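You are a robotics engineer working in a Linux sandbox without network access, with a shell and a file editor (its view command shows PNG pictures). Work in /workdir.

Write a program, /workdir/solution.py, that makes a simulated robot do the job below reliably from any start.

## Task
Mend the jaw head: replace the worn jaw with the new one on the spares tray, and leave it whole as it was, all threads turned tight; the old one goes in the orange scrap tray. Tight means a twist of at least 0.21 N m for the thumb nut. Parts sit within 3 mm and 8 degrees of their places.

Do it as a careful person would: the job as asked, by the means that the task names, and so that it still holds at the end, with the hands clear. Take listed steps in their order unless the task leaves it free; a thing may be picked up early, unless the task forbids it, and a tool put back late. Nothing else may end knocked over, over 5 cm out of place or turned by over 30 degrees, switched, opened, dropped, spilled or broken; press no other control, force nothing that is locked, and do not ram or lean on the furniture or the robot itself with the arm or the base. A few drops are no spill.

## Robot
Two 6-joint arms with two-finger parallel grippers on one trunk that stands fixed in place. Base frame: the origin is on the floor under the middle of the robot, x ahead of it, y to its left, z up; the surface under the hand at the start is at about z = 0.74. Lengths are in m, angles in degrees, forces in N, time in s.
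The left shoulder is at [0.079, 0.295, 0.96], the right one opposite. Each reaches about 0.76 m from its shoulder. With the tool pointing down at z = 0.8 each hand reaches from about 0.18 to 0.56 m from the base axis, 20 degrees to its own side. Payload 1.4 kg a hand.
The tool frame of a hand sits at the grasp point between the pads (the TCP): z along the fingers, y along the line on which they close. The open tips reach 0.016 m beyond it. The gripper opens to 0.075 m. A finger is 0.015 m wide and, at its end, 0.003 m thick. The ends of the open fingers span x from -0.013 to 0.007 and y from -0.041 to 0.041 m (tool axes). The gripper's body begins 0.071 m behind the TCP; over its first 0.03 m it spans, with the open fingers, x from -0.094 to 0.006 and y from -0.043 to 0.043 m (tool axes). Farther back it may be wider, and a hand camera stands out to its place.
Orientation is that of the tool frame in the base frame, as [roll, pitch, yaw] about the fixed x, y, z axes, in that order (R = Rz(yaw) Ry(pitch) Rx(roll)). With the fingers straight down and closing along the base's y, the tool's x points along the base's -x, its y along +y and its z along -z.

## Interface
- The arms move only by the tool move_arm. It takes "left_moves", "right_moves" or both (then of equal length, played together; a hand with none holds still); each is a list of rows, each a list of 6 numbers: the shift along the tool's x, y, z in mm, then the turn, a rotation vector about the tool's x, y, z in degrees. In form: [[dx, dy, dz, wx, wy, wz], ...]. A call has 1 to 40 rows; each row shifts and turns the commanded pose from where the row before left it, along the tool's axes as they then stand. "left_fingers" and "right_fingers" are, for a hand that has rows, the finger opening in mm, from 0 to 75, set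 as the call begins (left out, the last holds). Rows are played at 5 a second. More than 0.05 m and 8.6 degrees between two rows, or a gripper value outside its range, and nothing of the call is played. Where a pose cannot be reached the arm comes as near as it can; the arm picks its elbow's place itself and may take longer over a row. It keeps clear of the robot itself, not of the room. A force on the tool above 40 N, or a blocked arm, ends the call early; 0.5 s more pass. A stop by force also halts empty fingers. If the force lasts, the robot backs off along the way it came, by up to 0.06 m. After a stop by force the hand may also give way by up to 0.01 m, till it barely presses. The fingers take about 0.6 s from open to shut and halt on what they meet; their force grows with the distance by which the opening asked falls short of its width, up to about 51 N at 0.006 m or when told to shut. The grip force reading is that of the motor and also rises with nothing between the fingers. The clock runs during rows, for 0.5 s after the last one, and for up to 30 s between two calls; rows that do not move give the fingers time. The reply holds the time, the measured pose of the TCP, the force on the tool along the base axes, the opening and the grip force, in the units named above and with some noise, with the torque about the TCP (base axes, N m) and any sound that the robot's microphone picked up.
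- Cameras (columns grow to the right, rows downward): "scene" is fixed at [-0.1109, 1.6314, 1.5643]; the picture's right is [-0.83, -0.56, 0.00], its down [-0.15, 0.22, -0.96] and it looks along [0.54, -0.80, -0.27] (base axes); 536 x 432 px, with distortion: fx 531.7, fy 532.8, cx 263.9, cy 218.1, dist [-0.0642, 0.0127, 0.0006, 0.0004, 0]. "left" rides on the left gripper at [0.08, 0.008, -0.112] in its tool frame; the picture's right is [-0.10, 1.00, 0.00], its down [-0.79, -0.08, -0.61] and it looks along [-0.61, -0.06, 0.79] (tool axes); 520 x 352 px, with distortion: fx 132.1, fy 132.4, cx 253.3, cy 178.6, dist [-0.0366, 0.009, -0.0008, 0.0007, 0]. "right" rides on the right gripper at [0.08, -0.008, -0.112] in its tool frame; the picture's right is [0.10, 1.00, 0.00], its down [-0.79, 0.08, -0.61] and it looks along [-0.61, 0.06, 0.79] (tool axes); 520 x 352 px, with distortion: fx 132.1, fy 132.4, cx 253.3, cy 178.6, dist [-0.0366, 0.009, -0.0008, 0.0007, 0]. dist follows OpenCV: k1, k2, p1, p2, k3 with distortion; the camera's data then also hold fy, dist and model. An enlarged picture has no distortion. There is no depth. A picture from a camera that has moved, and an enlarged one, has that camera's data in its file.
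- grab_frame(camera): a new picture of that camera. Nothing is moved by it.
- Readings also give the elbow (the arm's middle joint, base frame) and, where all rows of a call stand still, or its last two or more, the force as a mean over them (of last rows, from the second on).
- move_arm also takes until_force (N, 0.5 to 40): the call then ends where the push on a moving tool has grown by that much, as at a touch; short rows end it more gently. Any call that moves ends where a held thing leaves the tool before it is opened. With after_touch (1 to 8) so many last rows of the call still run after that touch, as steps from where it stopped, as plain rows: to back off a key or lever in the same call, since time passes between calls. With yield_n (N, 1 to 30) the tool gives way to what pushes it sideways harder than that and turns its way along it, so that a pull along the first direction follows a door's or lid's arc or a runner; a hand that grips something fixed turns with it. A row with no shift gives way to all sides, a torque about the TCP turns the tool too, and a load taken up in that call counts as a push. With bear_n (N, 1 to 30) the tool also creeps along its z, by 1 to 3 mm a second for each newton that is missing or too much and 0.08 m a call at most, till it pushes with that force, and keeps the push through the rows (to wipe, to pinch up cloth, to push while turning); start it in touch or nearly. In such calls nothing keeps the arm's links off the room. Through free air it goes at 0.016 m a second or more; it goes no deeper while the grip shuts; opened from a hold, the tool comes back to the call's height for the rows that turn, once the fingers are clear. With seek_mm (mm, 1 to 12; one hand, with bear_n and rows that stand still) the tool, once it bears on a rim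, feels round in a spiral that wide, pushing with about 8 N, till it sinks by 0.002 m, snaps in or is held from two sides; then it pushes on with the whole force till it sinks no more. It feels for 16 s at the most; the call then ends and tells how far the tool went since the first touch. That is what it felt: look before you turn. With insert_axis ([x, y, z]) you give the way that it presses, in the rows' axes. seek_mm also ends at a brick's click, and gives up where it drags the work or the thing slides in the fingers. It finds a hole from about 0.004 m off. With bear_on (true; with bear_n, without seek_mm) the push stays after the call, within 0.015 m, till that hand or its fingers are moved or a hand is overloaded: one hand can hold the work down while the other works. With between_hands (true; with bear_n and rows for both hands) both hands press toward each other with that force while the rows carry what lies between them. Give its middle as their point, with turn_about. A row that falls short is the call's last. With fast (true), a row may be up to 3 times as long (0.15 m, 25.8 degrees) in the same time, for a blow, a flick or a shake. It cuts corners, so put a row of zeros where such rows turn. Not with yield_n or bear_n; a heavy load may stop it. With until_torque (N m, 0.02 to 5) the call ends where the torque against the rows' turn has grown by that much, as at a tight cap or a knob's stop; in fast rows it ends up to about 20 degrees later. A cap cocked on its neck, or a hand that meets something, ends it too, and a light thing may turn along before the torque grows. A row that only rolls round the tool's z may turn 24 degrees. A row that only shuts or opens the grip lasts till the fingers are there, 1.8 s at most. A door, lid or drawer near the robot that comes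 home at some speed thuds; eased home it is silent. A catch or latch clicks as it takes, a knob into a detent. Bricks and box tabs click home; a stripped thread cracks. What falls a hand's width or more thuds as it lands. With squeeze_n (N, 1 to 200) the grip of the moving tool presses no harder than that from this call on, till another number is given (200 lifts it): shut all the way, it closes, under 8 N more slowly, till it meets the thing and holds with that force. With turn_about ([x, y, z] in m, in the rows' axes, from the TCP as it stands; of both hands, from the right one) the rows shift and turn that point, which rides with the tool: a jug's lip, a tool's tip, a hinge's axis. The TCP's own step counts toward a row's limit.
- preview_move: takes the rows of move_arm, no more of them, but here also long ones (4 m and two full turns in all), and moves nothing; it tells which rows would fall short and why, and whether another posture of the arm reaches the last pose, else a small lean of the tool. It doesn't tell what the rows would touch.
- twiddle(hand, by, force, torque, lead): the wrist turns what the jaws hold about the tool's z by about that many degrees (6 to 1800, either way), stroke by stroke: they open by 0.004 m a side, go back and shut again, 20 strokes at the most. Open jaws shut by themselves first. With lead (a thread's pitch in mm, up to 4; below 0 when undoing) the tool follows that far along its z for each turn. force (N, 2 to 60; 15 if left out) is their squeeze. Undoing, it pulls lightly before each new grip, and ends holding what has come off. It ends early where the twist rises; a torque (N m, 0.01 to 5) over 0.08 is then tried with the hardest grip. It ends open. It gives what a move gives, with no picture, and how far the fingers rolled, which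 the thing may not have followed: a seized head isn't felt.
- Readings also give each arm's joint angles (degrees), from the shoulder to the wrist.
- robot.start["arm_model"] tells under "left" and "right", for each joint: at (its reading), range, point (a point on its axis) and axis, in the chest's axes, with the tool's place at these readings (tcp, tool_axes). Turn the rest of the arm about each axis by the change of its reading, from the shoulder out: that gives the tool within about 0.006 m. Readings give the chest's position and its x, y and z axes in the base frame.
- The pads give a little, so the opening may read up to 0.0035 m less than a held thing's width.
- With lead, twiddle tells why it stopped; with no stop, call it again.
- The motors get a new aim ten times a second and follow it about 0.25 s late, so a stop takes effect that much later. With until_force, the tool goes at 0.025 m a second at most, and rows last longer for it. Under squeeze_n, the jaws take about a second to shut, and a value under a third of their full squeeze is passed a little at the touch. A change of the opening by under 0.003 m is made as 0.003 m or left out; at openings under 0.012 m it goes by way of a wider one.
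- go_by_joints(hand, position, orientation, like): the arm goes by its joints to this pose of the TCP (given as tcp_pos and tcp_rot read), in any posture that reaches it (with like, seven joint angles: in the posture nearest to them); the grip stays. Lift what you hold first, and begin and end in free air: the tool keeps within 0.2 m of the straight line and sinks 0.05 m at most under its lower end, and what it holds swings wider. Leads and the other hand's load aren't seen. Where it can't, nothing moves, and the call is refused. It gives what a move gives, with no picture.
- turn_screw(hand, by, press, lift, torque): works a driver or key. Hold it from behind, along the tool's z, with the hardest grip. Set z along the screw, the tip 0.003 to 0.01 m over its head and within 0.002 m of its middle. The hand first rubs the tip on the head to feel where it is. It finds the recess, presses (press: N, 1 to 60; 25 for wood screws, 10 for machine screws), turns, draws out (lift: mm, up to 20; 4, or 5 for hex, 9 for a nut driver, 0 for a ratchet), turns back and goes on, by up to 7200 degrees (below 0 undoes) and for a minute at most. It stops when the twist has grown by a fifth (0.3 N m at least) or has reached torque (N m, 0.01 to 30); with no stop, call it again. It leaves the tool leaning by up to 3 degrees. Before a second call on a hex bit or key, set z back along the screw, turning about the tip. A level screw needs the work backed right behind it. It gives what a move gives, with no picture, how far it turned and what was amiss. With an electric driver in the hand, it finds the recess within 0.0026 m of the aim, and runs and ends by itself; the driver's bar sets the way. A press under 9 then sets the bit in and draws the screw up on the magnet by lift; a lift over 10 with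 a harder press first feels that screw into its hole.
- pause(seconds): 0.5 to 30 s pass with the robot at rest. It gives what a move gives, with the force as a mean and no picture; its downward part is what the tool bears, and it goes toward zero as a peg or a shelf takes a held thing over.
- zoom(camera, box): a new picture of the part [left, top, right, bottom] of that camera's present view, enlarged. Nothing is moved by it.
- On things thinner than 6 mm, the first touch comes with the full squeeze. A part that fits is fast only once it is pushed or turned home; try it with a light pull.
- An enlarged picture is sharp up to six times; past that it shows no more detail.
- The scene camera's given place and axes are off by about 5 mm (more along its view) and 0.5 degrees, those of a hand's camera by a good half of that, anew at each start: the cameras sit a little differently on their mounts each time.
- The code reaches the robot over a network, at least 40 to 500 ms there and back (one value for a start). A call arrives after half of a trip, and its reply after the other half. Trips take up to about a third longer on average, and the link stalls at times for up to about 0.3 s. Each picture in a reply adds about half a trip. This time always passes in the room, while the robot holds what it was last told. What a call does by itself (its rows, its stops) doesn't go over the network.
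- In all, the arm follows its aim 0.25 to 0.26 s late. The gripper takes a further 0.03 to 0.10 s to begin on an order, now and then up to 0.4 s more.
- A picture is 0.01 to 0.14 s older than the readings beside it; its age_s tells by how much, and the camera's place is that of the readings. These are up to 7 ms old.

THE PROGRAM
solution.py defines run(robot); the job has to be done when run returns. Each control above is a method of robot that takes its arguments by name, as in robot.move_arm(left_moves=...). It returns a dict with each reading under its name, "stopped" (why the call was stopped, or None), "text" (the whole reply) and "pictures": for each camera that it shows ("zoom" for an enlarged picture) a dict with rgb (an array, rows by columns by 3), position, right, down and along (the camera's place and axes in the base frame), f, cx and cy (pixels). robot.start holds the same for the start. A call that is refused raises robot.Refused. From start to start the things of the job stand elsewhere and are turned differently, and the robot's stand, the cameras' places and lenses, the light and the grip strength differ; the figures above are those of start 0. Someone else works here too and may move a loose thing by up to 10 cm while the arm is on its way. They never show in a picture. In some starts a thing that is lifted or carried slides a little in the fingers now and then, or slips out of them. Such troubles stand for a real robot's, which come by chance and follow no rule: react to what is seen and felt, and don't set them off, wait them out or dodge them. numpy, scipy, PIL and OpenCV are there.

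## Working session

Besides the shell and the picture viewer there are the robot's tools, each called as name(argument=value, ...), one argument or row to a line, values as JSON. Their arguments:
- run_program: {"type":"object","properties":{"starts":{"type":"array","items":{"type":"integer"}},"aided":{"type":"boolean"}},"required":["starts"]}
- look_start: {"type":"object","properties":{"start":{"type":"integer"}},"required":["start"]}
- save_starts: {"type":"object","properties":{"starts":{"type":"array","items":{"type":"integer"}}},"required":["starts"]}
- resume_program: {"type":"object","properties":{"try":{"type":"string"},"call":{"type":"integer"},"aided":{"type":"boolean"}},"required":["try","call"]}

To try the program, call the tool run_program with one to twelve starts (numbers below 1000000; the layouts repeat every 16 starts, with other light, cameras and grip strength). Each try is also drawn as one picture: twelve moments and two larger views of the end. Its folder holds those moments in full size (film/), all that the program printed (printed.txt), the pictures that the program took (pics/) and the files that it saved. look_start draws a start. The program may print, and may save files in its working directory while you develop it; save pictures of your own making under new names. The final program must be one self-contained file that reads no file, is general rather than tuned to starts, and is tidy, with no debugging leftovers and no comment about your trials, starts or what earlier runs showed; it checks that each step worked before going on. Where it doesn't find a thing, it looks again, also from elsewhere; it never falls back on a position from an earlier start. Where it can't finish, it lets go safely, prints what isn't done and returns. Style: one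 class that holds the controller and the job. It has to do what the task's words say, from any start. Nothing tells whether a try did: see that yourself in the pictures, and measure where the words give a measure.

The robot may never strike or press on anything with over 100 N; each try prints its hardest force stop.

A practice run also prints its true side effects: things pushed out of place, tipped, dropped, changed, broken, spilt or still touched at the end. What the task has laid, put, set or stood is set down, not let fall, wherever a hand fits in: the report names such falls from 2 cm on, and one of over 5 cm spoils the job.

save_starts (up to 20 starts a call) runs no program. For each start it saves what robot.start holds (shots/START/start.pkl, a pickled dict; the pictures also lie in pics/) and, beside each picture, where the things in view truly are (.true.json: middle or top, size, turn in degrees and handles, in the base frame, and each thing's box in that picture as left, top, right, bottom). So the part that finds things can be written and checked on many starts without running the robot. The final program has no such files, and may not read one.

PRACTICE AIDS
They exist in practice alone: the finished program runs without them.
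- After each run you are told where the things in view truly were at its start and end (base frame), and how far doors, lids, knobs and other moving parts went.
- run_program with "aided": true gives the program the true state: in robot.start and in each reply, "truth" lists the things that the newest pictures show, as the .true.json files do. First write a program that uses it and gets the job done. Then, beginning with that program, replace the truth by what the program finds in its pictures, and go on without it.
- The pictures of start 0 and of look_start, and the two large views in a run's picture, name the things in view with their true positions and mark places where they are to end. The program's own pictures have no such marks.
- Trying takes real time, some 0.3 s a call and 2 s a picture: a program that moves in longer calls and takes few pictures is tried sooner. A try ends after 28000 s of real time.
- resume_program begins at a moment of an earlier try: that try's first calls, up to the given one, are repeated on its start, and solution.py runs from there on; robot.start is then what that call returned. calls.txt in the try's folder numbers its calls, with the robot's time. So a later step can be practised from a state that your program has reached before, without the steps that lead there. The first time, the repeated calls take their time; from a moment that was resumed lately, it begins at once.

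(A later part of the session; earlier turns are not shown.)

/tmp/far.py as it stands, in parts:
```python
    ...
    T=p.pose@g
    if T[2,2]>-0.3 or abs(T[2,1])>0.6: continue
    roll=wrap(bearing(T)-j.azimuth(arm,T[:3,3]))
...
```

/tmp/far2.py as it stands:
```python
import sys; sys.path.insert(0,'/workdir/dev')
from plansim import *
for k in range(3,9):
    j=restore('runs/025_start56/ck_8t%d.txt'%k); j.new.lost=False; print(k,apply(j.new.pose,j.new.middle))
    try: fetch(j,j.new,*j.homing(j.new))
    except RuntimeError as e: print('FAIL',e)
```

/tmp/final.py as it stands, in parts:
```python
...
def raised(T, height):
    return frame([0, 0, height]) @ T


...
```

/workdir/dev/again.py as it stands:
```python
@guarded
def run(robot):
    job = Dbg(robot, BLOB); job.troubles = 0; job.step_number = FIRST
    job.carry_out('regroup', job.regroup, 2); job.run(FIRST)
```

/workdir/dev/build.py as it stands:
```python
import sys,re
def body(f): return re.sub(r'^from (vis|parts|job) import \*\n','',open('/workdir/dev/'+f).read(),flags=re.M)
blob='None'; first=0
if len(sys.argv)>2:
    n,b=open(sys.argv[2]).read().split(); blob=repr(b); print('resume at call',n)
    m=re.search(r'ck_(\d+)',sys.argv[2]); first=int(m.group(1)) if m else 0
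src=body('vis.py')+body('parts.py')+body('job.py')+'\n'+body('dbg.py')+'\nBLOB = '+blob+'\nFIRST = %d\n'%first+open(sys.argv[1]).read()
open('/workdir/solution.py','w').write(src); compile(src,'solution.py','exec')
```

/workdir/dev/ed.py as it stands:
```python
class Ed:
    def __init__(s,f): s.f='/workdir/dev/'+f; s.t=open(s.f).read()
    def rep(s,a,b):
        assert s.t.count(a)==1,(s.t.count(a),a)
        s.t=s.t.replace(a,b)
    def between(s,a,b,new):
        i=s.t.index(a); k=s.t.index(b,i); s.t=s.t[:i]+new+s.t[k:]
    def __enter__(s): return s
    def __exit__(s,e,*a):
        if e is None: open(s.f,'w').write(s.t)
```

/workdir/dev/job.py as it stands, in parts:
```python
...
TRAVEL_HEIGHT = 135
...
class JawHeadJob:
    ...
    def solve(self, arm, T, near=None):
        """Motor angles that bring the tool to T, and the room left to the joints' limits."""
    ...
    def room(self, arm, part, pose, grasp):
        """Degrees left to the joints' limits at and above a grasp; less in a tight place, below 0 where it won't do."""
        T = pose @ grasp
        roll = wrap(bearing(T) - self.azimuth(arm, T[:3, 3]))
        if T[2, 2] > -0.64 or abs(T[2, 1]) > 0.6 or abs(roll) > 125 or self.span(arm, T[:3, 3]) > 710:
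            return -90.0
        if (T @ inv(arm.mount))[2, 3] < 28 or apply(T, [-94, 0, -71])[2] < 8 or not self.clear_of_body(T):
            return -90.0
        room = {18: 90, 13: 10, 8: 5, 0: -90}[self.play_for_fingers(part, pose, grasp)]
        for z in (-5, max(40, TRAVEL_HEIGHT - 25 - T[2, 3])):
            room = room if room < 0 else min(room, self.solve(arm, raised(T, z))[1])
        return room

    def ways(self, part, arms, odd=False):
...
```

```bash
cd /workdir; sed -i 's/if T\[2,2\]>-0.3/if T[2,2]>-0.6/' /tmp/far.py; python3 /tmp/far.py | head -16
```

```text
middle [ 139.2  -124.59    8.13] base [676.1   12.25 749.08] [np.float64(679.7729330581781), np.float64(690.7377344758528)] [array([-1.54,  0.03, -0.55, -1.03, -2.25, -0.95]), array([ 0.95,  0.02, -0.5 , -3.2 ,  1.34,  0.1 ])]
[[ 0.2   0.02 -0.98]
 [-0.98  0.   -0.2 ]
 [-0.    1.    0.02]]
9.7 -1.5 right tilt 47 roll -15 span 672 cam z 31 play 18 room -1.9 [ 29.  82.  32.  24. 101.  12.]
-1.9 -6.1 right tilt 47 roll -15 span 679 cam z 31 play 18 room -1.9 [ 28.  87.  22.  28. 101.  11.]
-3.6 -8.6 right tilt 44 roll -15 span 672 cam z 39 play 18 room -3.6 [ 28.  87.  22.  31. 100.  12.]
-8.6 -13.2 right tilt 44 roll -15 span 680 cam z 39 play 18 room -8.6 [ 28.  87.  22.  30. 100.  12.]
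-10.2 -14.4 left tilt 47 roll 39 span 665 cam z 33 play 18 room -10.2 [ 33.  87.  22.  32. 122.  33.]
-10.8 -14.4 right tilt 47 roll -14 span 693 cam z 31 play 18 room -10.8 [ 28.  88.  22.  25. 100.  11.]
-13.7 -17.6 left tilt 47 roll 38 span 671 cam z 33 play 18 room -13.7 [ 32.  87.  22.  30. 122.  32.]
-15.4 -19.9 left tilt 44 roll 39 span 665 cam z 41 play 18 room -15.4 [ 32.  87.  22.  33. 120.  34.]
-17.4 -21.4 right tilt 44 roll -14 span 693 cam z 39 play 18 room -17.4 [28. 87. 22. 27. 99. 11.]
-18.9 -23.2 left tilt 44 roll 38 span 672 cam z 40 play 18 room -18.9 [ 32.  87.  22.  32. 120.  33.]
-20.0 -23.4 left tilt 47 roll 37 span 682 cam z 33 play 18 room -20.0 [ 31.  88.  22.  28. 121.  31.]
-25.1 -29.0 left tilt 44 roll 37 span 683 cam z 40 play 18 room -25.1 [ 31.  87.  22.  30. 119.  32.]
```

```bash
cd /workdir/dev && cat > /tmp/e4.py <<'E'
import sys,re; sys.path.insert(0,'.')
from ed import Ed
with Ed('job.py') as e:
    e.rep('''        for z in (-5, max(40, TRAVEL_HEIGHT - 25 - T[2, 3])):
            room = room if room < 0 else min(room, self.solve(arm, raised(T, z))[1])
        return room
''','''        if room > 0:
            room = min(room, self.solve(arm, raised(T, -5))[1])
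        if room > 0:
            above = self.solve(arm, raised(T, max(40, TRAVEL_HEIGHT - 25 - T[2, 3])))[1]
            room = min(room, max(above, 5) if above > -10 else above)
        return room
''')
    e.rep('''        """Degrees left to the joints' limits at and above a grasp; less in a tight place, below 0 where it won't do."""''',
'''        """Degrees left to the joints' limits at and above a grasp; below 0 where the grasp cannot be made.

        A tight place, or an approach that the arm can only nearly follow, counts as little room."""''')
E
python3 /tmp/e4.py; cd /workdir; python3 /tmp/far2.py; python3 dev/build.py dev/again.py runs/025_start56/ck_8t3.txt
```

```text
3 [ 139.2  -124.59    8.13]
  new jaw right yaw 90 tilt -42 world 47 to [-181. -135.   60.] lean 3 base [356.  -2.] False room 5 t 1.2
  new jaw left yaw 180 tilt 20 world 20 to [ -21.  -21. -135.] lean 0 base [514. 113.] True room 33 t 0.0
4 [ 140.6  -124.78    7.42]
  new jaw right yaw 90 tilt -42 world 47 to [-181. -135.   60.] lean 3 base [356.  -2.] False room 5 t 1.2
  new jaw left yaw 180 tilt 20 world 20 to [ -21.  -21. -135.] lean 0 base [514. 113.] True room 33 t 0.0
5 [ 140.54 -123.95    7.07]
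  new jaw right yaw 90 tilt -42 world 47 to [-181. -135.   60.] lean 3 base [356.  -2.] False room 5 t 1.2
  new jaw left yaw 180 tilt 20 world 20 to [ -21.  -21. -135.] lean 0 base [514. 113.] True room 33 t 0.0
6 [ 141.06 -124.94    6.54]
  new jaw right yaw 90 tilt -42 world 47 to [-181. -135.   60.] lean 3 base [356.  -2.] False room 5 t 1.2
  new jaw left yaw 180 tilt 20 world 20 to [ -21.  -21. -135.] lean 0 base [514. 113.] True room 33 t 0.0
7 [ 140.22 -125.84    7.05]
  new jaw right yaw 90 tilt -42 world 47 to [-181. -135.   60.] lean 3 base [356.  -2.] False room 5 t 1.4
  new jaw left yaw 180 tilt 20 world 20 to [ -21.  -21. -135.] lean 0 base [514. 113.] True room 33 t 0.0
8 [ 140.37 -124.54    6.91]
  new jaw right yaw 90 tilt -42 world 47 to [-181. -135.   60.] lean 3 base [356.  -2.] False room 5 t 1.2
  new jaw left yaw 180 tilt 20 world 20 to [ -21.  -21. -135.] lean 0 base [514. 113.] True room 33 t 0.0
resume at call 406
```

resume_program(
  try="025_start56",
  call=406,
  aided=true,
)

```text
start 56: the program ran to its end; ended at 2587 s after 627 calls; force stops 0; side effects: none; picture: runs/026_start56/film.png
truly, at the start (base frame, m): jaw middle [0.504, 0.151, 0.781], turned 135.0 degrees; jaw middle [0.493, -0.149, 0.765], turned -10.0 degrees; cam ring middle [0.508, 0.13, 0.812], turned -90.0 degrees; funnel bridge middle [0.525, 0.13, 0.82], turned -90.0 degrees; thumb nut middle [0.525, 0.2, 0.82], turned -90.0 degrees; thumb nut middle [0.525, 0.06, 0.82], turned -90.0 degrees; orange scrap tray top [0.64, -0.17, 0.744], turned -90.0 degrees; spares tray middle [0.497, -0.149, 0.748], turned -100.0 degrees
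truly, at the end (base frame, m): jaw middle [0.546, 0.108, 0.781], turned -45.0 degrees; jaw middle [0.504, 0.151, 0.781], turned 135.0 degrees; jaw middle [0.504, 0.109, 0.781], turned -136.0 degrees; cam ring middle [0.509, 0.129, 0.812], turned -90.0 degrees; funnel bridge middle [0.526, 0.129, 0.82], turned -90.0 degrees; thumb nut middle [0.525, 0.2, 0.82], turned 59.0 degrees; thumb nut middle [0.525, 0.06, 0.82], turned -9.0 degrees; worn jaw middle [0.636, -0.173, 0.765], turned -167.0 degrees; orange scrap tray top [0.64, -0.17, 0.744], turned -90.0 degrees; spares tray middle [0.497, -0.149, 0.748], turned -100.0 degrees
The right thumb nut is tight at 0.34 N m.
Trying to screw the left thumb nut on: the left thumb nut does not catch the thread.
Trying to screw the left thumb nut on: the left thumb nut slipped out of the fingers.
The left thumb nut is tight at 0.41 N m.
The right thumb nut is tight at 0.34 N m.
The jaw head is mended.
```

```bash
cd /workdir; grep -nE "STEP|TROUBLE|plan " runs/026_start56/log.txt | cut -c1-150; T=$(grep "STEP 12" runs/026_start56/log.txt | awk '{print $1}'); grep -v " head \|  pic" runs/026_start56/log.txt | awk -v a=$T '$1>=a && $1<=a+330' | sed -E 's/ +/ /g; s/\[ /[/g' | cut -c1-170
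```

```text
2:1096.5 STEP 8 put the new jaw in
11:1115.5 plan new jaw right 90.0 -42.0 [-180.82 -134.53    0.52    2.72    1.57   59.99] False
36:1199.2 plan new jaw left 180.0 20.0 [ -21.21  -21.21   20.     -0.     -0.   -135.  ] True
69:1259.4 STEP 9 put the cam ring back
90:1266.6 plan cam ring left -80.0 20.0 [ 0.  0. 56.  0.  0.  0.] True
130:1329.4 STEP 10 put the funnel bridge back
131:1329.4 plan funnel bridge left -0.0 20.0 [ 0.  0. 65.  0.  0.  0.] True
202:1427.4 STEP 11 screw the right thumb nut on
203:1427.4 plan right thumb nut left -60.0 25.0 [  0.   -70.    80.5    0.     0.    27.85] True
284:1757.0 STEP 12 screw the left thumb nut on
285:1757.0 plan left thumb nut left -40.0 15.0 [ 0.   70.   80.5   0.    0.   59.79] True
447:1998.7 TROUBLE the left thumb nut does not catch the thread
454:2023.4 plan left thumb nut left 70.0 20.0 [ 0.   70.   80.5   0.    0.   47.79] True
469:2062.2 TROUBLE the left thumb nut slipped out of the fingers
481:2083.0 plan left thumb nut left 180.0 -135.0 [-135.    217.96   16.28   73.68  -73.68   66.34] False
503:2139.6 plan left thumb nut left -0.0 51.0 [-135.29  210.79    0.93    3.67    5.23  -69.93] False
524:2197.1 plan left thumb nut left 90.0 20.0 [ 0.   70.   80.5   0.    0.   47.79] True
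609:2524.7 STEP 13 check that the right thumb nut is still tight
625:2573.6 STEP 14 put the worn jaw in the scrap tray
633:2583.5 STEP 15 draw the hands clear
1757.0 CHECKPOINT 12 call 687 real 498
1757.0 STEP 12 screw the left thumb nut on
1757.0 plan left thumb nut left -40.0 15.0 [0. 70. 80.5 0. 0. 59.79] True
1765.1 measure left thumb nut 0.81 72 [0.36 1.48 0.21 -0.02 0.01 -0. ] at [-95.85 317.86 -4.7 -0.33 -0.15 60.01]
1770.6 measure left thumb nut 0.85 72 [-1.09 -0.58 -0.22 0.07 -0.15 -0.08] at [-95.89 316.63 -4.91 -0.18 -0.25 59.93]
1775.3 measure left thumb nut 0.83 72 [0.66 0.83 0.05 0.14 -0.03 -0.13] at [-96.27 317.61 -4.87 -0.04 -0.2 59.8 ]
1780.0 measure left thumb nut 0.82 72 [0.26 0.35 -0.04 -0.02 -0.08 -0.07] at [-96.45 318.02 -4.91 -0.01 -0.28 59.73]
1784.7 measure left thumb nut 0.85 72 [-0.78 -0.76 -0.2 0.05 0.01 -0.04] at [-96.18 316.96 -5.11 0.02 -0.25 59.69]
1784.7 round tool [-97.07 317.77 16. ] lag [0.59 0.21 1.2 0.19 -0.12 0.1 ] F [0.0, -0.2, 1.1] T [0.04, 0.04, 0.02] gap 48.3 0.1
1789.6 lifted tool [-101.62 316.2 31.06] lag [-4.58 -1.65 -7.27 -0.31 0.88 -0. ] F [-0.3, 0.3, -0.1] T [0.0, -0.01, 0.0] gap 28.7 50.5
1799.9 measure left thumb nut 0.92 48 [0.7 1.3 -0.57 0.43 0.2 -0. ] at [3.45 69.53 99.41 -0.38 0.77 59.73]
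1805.0 measure left thumb nut 0.9 48 [0.1 -0.03 -0.1 -0.05 -0.03 -0. ] at [1.65 70.66 87.11 -0.07 0.3 59.69]
1805.0 line up [1.65 0.66 -1.89 -0.2 0.21 -0.1 ]
1809.9 measure left thumb nut 0.88 48 [-0.08 0.02 0.05 0.03 0.06 -0. ] at [1.22 70.41 86.62 -0.01 0.28 59.94]
1809.9 line up [1.22 0.41 -2.38 -0.15 0.23 0.16]
1814.7 measure left thumb nut 0.92 48 [-0.01 -0.02 0.01 -0.02 0.02 -0. ] at [-0.44 69.85 88.23 -0.1 0.25 59.63]
1814.7 line up [-0.44 -0.15 -0.77 -0.2 0.15 -0.16]
1820.7 pressed tool [0.92 67.39 101.77] lag [1.6 -1.38 9.54 -0.08 -0.64 -0.05] F [-2.3, 1.1, 1.9] T [-0.01, -0.01, 0.01] gap 28.7 49.6
1820.7 measure left thumb nut 0.9 48 [-0.01 -0.02 0.01 0.01 -0.04 -0. ] at [2.16 70.25 80.67 -0.35 -0.68 59.87]
1825.4 first turn tool [2.53 67.89 102.87] lag [2.99 -3.22 8.64 -0.6 -0.99 0.19] F [-0.8, -0.2, 1.5] T [0.01, 0.04, 0.02] gap 28.7 49.9
1827.1 pulled tool [-2.27 72.54 129.19] lag [-1.61 0.28 -4.6 0.45 0.65 0.06] F [0.1, 0.0, -1.4] T [0.01, -0.03, 0.04] gap 28.7 49.4
1835.2 measure left thumb nut 0.88 48 [-0.05 0.02 0.02 0.04 0.01 -0. ] at [0. 67.16 89.04 -0.22 0.1 59.77]
1835.2 line up [0.91 -1.28 0.04 -0.23 -0.02 -0.02]
1840.1 measure left thumb nut 0.92 48 [0.07 -0.01 -0.05 -0.03 -0. -0. ] at [-1.95 68.73 86.63 0.1 0.37 59.7 ]
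1840.1 line up [-1.05 0.29 -2.37 -0.1 0.36 -0.09]
1844.9 measure left thumb nut 0.9 48 [-0.07 0.01 0.05 -0.02 0.02 -0. ] at [0.37 66.85 91.76 -0.27 -0.16 59.65]
1844.9 line up [1.27 -1.59 2.76 -0.15 -0.26 -0.14]
1849.9 measure left thumb nut 0.9 48 [0.02 0.01 -0.02 0.05 -0.02 -0. ] at [-0.55 66.86 90.02 -0.23 -0.06 59.82]
1849.9 line up [0.36 -1.58 1.02 -0.16 -0.16 0.03]
1854.8 measure left thumb nut 0.92 48 [0.09 -0.02 -0.06 -0.02 -0.07 -0. ] at [-1.64 68.64 86.65 0.15 0.22 59.81]
1854.8 line up [-0.74 0.19 -2.35 0.02 0.25 0.02]
1860.5 pressed tool [-0.03 67.03 101.83] lag [1.58 -0.2 9.55 -0.29 -0.98 -0.37] F [-1.2, -0.1, 3.0] T [-0.01, -0.01, 0.0] gap 28.7 50.1
1860.5 measure left thumb nut 0.92 48 [-0.05 0.01 0.09 -0.04 -0.09 -0. ] at [1.31 68.06 80.58 -0.93 -0.89 59.41]
1865.4 first turn tool [2.01 67.18 102.01] lag [2.45 -3.86 7.81 -0.36 -1.23 0.22] F [-2.8, 0.5, 1.2] T [0.02, -0.01, 0.01] gap 28.7 49.9
1867.2 pulled tool [-2.28 72.46 128.98] lag [-1.62 0.2 -4.81 0.55 0.39 0.28] F [-0.1, 0.3, -1.4] T [0.0, -0.01, 0.02] gap 28.7 49.7
1875.2 measure left thumb nut 0.9 48 [0.11 0. -0.09 0.01 -0.03 -0. ] at [1.18 70.08 90.49 0.16 -0.31 59.79]
1875.2 line up [1.18 0.08 1.49 0.28 -0.18 0. ]
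1880.1 measure left thumb nut 0.92 48 [-0.08 -0.01 0.06 -0. 0.02 -0. ] at [-0.5 70.72 88.48 -0.02 0.12 59.64]
1880.1 line up [-0.5 0.72 -0.52 -0.07 0.09 -0.15]
1885.0 measure left thumb nut 0.92 48 [-0.04 0. 0.03 -0.01 0.02 -0. ] at [0.81 69.84 89.46 -0.16 -0.12 59.85]
1885.0 line up [0.81 -0.16 0.46 -0.07 -0.18 0.06]
1891.0 pressed tool [0.69 67.8 101.73] lag [1.34 -1.05 9.54 -0.01 -0.51 -0.02] F [-1.2, -0.5, 2.3] T [0.0, 0.02, 0.04] gap 28.7 50.1
1891.0 measure left thumb nut 0.92 49 [-0.11 0. 0.1 -0.05 -0.01 -0. ] at [1.48 69.25 80.59 -0.51 -0.56 59.8 ]
1895.7 first turn tool [2.66 66.39 101.91] lag [3.06 -4.55 7.81 -0.47 -1.09 0.43] F [-2.4, 0.1, 2.4] T [0.01, 0.01, -0.03] gap 28.7 49.2
1897.5 pulled tool [-2.7 71.24 127.39] lag [-2.04 -1.02 -6.4 0.32 0.51 0.04] F [-0.8, -0.8, 0.0] T [0.01, 0.0, -0.01] gap 28.7 50.1
1905.5 measure left thumb nut 0.92 48 [0.1 0.01 -0.09 0.07 -0.04 -0. ] at [1.79 71.58 87.83 0.09 0.11 59.76]
1905.5 line up [0.88 0.02 -1.17 0.02 0.13 -0.03]
1910.3 measure left thumb nut 0.92 48 [0.02 -0.01 -0. -0.01 -0.03 -0. ] at [-0.25 69.52 87.89 -0.14 0.16 59.58]
1910.3 line up [-1.15 -2.03 -1.11 -0.19 0.07 -0.2 ]
1915.2 measure left thumb nut 0.92 48 [0.04 -0.01 -0.04 0.01 -0.03 -0. ] at [0.76 71.74 91.32 0.03 -0.02 59.8 ]
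1915.2 line up [-0.15 0.18 2.32 0.03 -0.01 0.01]
1921.3 pressed tool [1.73 70.28 101.98] lag [1.48 -0.13 9.76 -0.13 -0.76 -0.22] F [-1.4, 0.1, 1.8] T [0.04, 0.0, 0.03] gap 28.7 50.0
1921.3 measure left thumb nut 0.92 48 [-0.01 0.01 0.02 0. -0.04 -0. ] at [2.93 71.35 80.54 -0.65 -0.68 59.43]
1926.0 first turn tool [3.63 68.52 102.39] lag [4.06 -2.52 8.18 -0.3 -1.19 0.33] F [1.5, -1.4, 3.6] T [0.06, 0.03, 0.05] gap 28.7 50.1
1927.8 pulled tool [-2.93 69.72 128.16] lag [-2.27 -2.54 -5.63 0.25 0.12 0.03] F [0.0, -0.2, -1.3] T [0.05, -0.01, 0.02] gap 28.7 50.7
1935.9 measure left thumb nut 0.92 48 [-0.05 0.02 0.02 0.04 0.06 -0. ] at [-2.19 69.76 86.8 -0.02 0.24 59.97]
1935.9 line up [-0.39 -0.13 -2.2 -0.13 0.19 0.19]
1941.6 pressed tool [-1.16 67.99 101.6 ] lag [1.27 -0.78 9.41 0.01 -0.63 -0.11] F [-1.2, 0.5, 1.7] T [0.01, -0.03, 0.0] gap 28.7 49.4
1941.6 measure left thumb nut 0.92 48 [0.1 -0.02 -0.06 -0.08 -0.11 0. ] at [-0.05 69.42 80.53 -0.36 -0.77 59.66]
1946.3 first turn tool [1.7 68.07 102.27] lag [2.17 -2.99 8.01 -0.29 -1.24 0.02] F [-1.8, 0.2, 1.0] T [-0.03, 0.0, -0.01] gap 28.7 49.9
1948.1 pulled tool [-2.38 71.34 129.39] lag [-1.72 -0.92 -4.4 0.36 0.47 0.01] F [-1.9, -0.6, -1.3] T [0.0, -0.02, 0.04] gap 28.7 50.4
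1956.1 measure left thumb nut 0.92 48 [-0.11 -0.01 0.08 0.03 0.08 -0. ] at [1.61 67.02 89.18 -0.16 0.01 59.75]
1956.1 line up [0.81 -1.36 0.18 -0.13 -0.07 -0.04]
1961.0 measure left thumb nut 0.92 48 [0.04 0.02 -0.04 -0. 0.02 -0. ] at [0.38 68.46 90.2 0.2 0.11 59.84]
1961.0 line up [-0.42 0.07 1.2 0.11 0.18 0.06]
1966.9 pressed tool [1.24 67.46 102.03] lag [1.07 0.23 9.82 0.2 -0.71 0.03] F [0.1, -0.6, 3.1] T [0.02, 0.03, 0.01] gap 28.7 49.8
1966.9 measure left thumb nut 0.9 49 [-0.1 -0.02 0.09 -0.09 -0.09 -0. ] at [2.03 68.34 80.71 -0.3 -0.92 59.88]
1971.6 first turn tool [2.46 67.98 102.12] lag [2.84 -2.93 7.99 -0.31 -1.08 0.7 ] F [-0.4, 0.2, 1.9] T [-0.02, 0.0, 0.03] gap 28.7 49.9
1973.4 pulled tool [-0.34 71.68 131.18] lag [0.32 -0.59 -2.61 0.25 0.38 -0.18] F [-0.3, 0.6, -0.7] T [0.0, 0.0, 0.04] gap 28.7 49.9
1981.4 measure left thumb nut 0.92 48 [0.04 0.01 -0.04 0.08 0.02 -0. ] at [-1.92 66.23 87.38 -0.25 0.34 59.77]
1981.4 line up [-0.16 -0.75 -1.62 -0.37 0.16 -0.02]
1986.3 measure left thumb nut 0.9 48 [0.06 0.01 -0.04 0.02 -0.04 -0. ] at [-1.44 66.43 88.61 -0.08 -0.03 59.59]
1986.3 line up [0.32 -0.54 -0.39 -0.05 -0.06 -0.2 ]
1992.2 pressed tool [-1.19 67.15 101.15] lag [1.18 1.28 8.95 0.39 -0.7 0.31] F [-1.3, 0.4, 1.7] T [0.04, 0.03, -0.02] gap 28.7 50.3
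1992.2 measure left thumb nut 0.9 48 [0.05 -0.01 -0.02 -0.07 -0.12 -0. ] at [-0.4 67.29 80.42 0.01 -1.14 59.91]
1997.0 first turn tool [3.59 69.71 102.18] lag [4.02 -1.28 7.95 -0.32 -1.41 0.41] F [-1.2, -1.0, 2.3] T [-0.01, 0.03, -0.02] gap 28.7 49.7
1998.7 pulled tool [-1.5 72.36 128.77] lag [-0.84 0.09 -5.02 0.64 0.5 0.4 ] F [0.1, 0.0, -0.5] T [0.0, 0.0, -0.01] gap 28.7 49.8
1998.7 CHECKPOINT 12t1 call 795 real 724
1998.7 TROUBLE the left thumb nut does not catch the thread
2010.8 measure left thumb nut 0.92 48 [0.02 0.02 -0.1 0.03 -0.08 -0. ] at [-17.3 180.1 22.83 -0.04 -0.13 -71.73]
2014.5 down tool [-16.2 180.41 16.94] lag [-0.88 -0.76 3.14 -0.1 -0.08 0.02] F [-1.8, -0.5, 1.4] T [0.01, -0.05, 0.04] gap 28.7 50.1
2015.6 down tool [-15.9 180.92 16.74] lag [-0.58 -0.24 8.95 -0.1 -0.08 0.12] F [-1.5, 0.5, 3.5] T [0.04, -0.03, 0.0] gap 28.7 50.3
2023.4 measure left thumb nut 0.85 71 [-1.19 0.38 0.12 -0.01 -0.03 -0.05] at [-15.68 180.78 -4.53 -0.03 -0.02 -71.69]
2023.4 plan left thumb nut left 70.0 20.0 [0. 70. 80.5 0. 0. 47.79] True
2031.2 measure left thumb nut 0.88 72 [0.52 0.26 0.34 0.1 -0.1 0.06] at [-15.27 180.36 -4.19 -0.01 -0.17 -71.63]
2036.7 measure left thumb nut 0.81 72 [-1.2 -0.17 -0.09 0.28 -0.23 -0.01] at [-15.81 181.45 -4.28 0.09 -0.55 -71.63]
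2041.5 measure left thumb nut 0.82 72 [0.86 -0.1 0.03 0.11 0.01 0.01] at [-15.63 180.6 -4.25 0.19 -0.61 -71.63]
2046.2 measure left thumb nut 0.79 71 [0.02 -0.15 -0.08 -0.08 -0.06 -8.09] at [-15.76 180.53 -4.33 0.13 -0.61 -79.71]
2051.3 measure left thumb nut 0.85 72 [-0.92 0.12 -0.28 -0.03 -0.06 -0.03] at [-15.81 181.46 -4.61 0.06 -0.64 -79.74]
2056.0 round tool [-16.47 182.58 16.69] lag [1.17 0.36 1.55 -0.01 -0.24 -0.01] F [0.0, 0.1, 2.1] T [0.02, -0.01, 0.01] gap 47.6 0.0
2060.8 lifted tool [-22.02 182.81 30.3 ] lag [-5.65 0.41 -8.73 0.1 1.12 -0.03] F [0.1, 0.3, -0.6] T [0.02, 0.01, -0.04] gap 28.7 49.4
2062.2 NOTE tool [-20.33 182.12 80.82] lag [1.74 0.49 -1.36 0.2 0.57 -1.02] F [-1.1, -0.1, -0.8] T [0.0, -0.05, 0.01] gap 0.0 38.6 stopped in row 4 (left hand): the held 
2062.2 CHECKPOINT 12t2 call 819 real 767
2062.2 TROUBLE the left thumb nut slipped out of the fingers
2074.9 patch spares tray [-23.52 -286.14 0. 0. 0. 81.87] [137.69 117.32] True
2074.9 patch scrap tray [118.5 -306. 0. 0. 0. 90. ] [145.5 118.5] True
2074.9 rough 0.91 [-20.34 181.17 9.39 179.69 -0. 1.62]
2074.9 rough 0.87 [-12.53 51.6 35.85 103.85 38. -104.06]
2074.9 rough 0.7 [-74.34 63.86 92.7 -30.92 85.61 31.17]
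2074.9 found left thumb nut [(0.95, 110, array([-22., 181., 5.]), 179), (0.86, 72, array([-23., 181., 5.]), 0)] level [(0.86, 72), (0.95, 110), (0.62, 106)]
2083.0 confirm [(0.94, 110), (0.88, 72)] [-20.61 182.35 12.15 -179.58 -0.04 -2.52]
2083.0 plan left thumb nut left 180.0 -135.0 [-135. 217.96 16.28 73.68 -73.68 66.34] False
```

```bash
cd /workdir; wc -l dev/*.py; grep -n "t=6[4-9][0-9]\|t=7[0-2][0-9]" runs/025_start56/log.txt | head -5; head -5 runs/025_start56/log.txt
```

```text
     4 dev/again.py
    40 dev/ba.py
    58 dev/base.py
    24 dev/bias.py
     8 dev/build.py
    82 dev/dbg.py
    10 dev/ed.py
    16 dev/fallsim.py
    28 dev/final.py
    12 dev/fing.py
    31 dev/fit_fingers.py
    36 dev/fit_open.py
    34 dev/fit_open2.py
     3 dev/full.py
    33 dev/gen.py
    24 dev/gen_test.py
    33 dev/geo.py
  1276 dev/job.py
   947 dev/job_013.py
  1090 dev/job_018.py
  1111 dev/job_019.py
  1182 dev/job_023.py
  1193 dev/job_024.py
  1271 dev/job_025.py
   473 dev/job_old.py
    27 dev/kin.py
    13 dev/lus.py
   165 dev/parts.py
    89 dev/parts_013.py
   133 dev/parts_019.py
   152 dev/parts_024.py
    45 dev/plansim.py
     6 dev/settle_stats.py
    11 dev/sheet.py
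    27 dev/tools.py
    20 dev/trunk.py
   474 dev/vis.py
   357 dev/vis_013.py
   383 dev/vis_019.py
   400 dev/vis_024.py
    27 dev/x1.py
     6 dev/x10.py
     7 dev/x11.py
    23 dev/x2.py
    18 dev/x3.py
    36 dev/x4.py
    17 dev/x5.py
    16 dev/x6.py
    15 dev/x7.py
    11 dev/x8.py
    28 dev/x9.py
 11525 total
   0.0 FIRST 0
   0.0 STEP 0 find the head and the trays
   3.8 find left [475.77 178.9    0.  ] 0.94 711 [522.41 144.46 -11.4    1.84   1.21   0.98]
   3.8    pic d001_find
   3.8 calib [531.37 130.68 740.56   1.    -0.    -0.46  -0.39  -0.78  -1.34   0.57  -0.     0.    -0.     0.    -0.    -0.  ] 0.08
```

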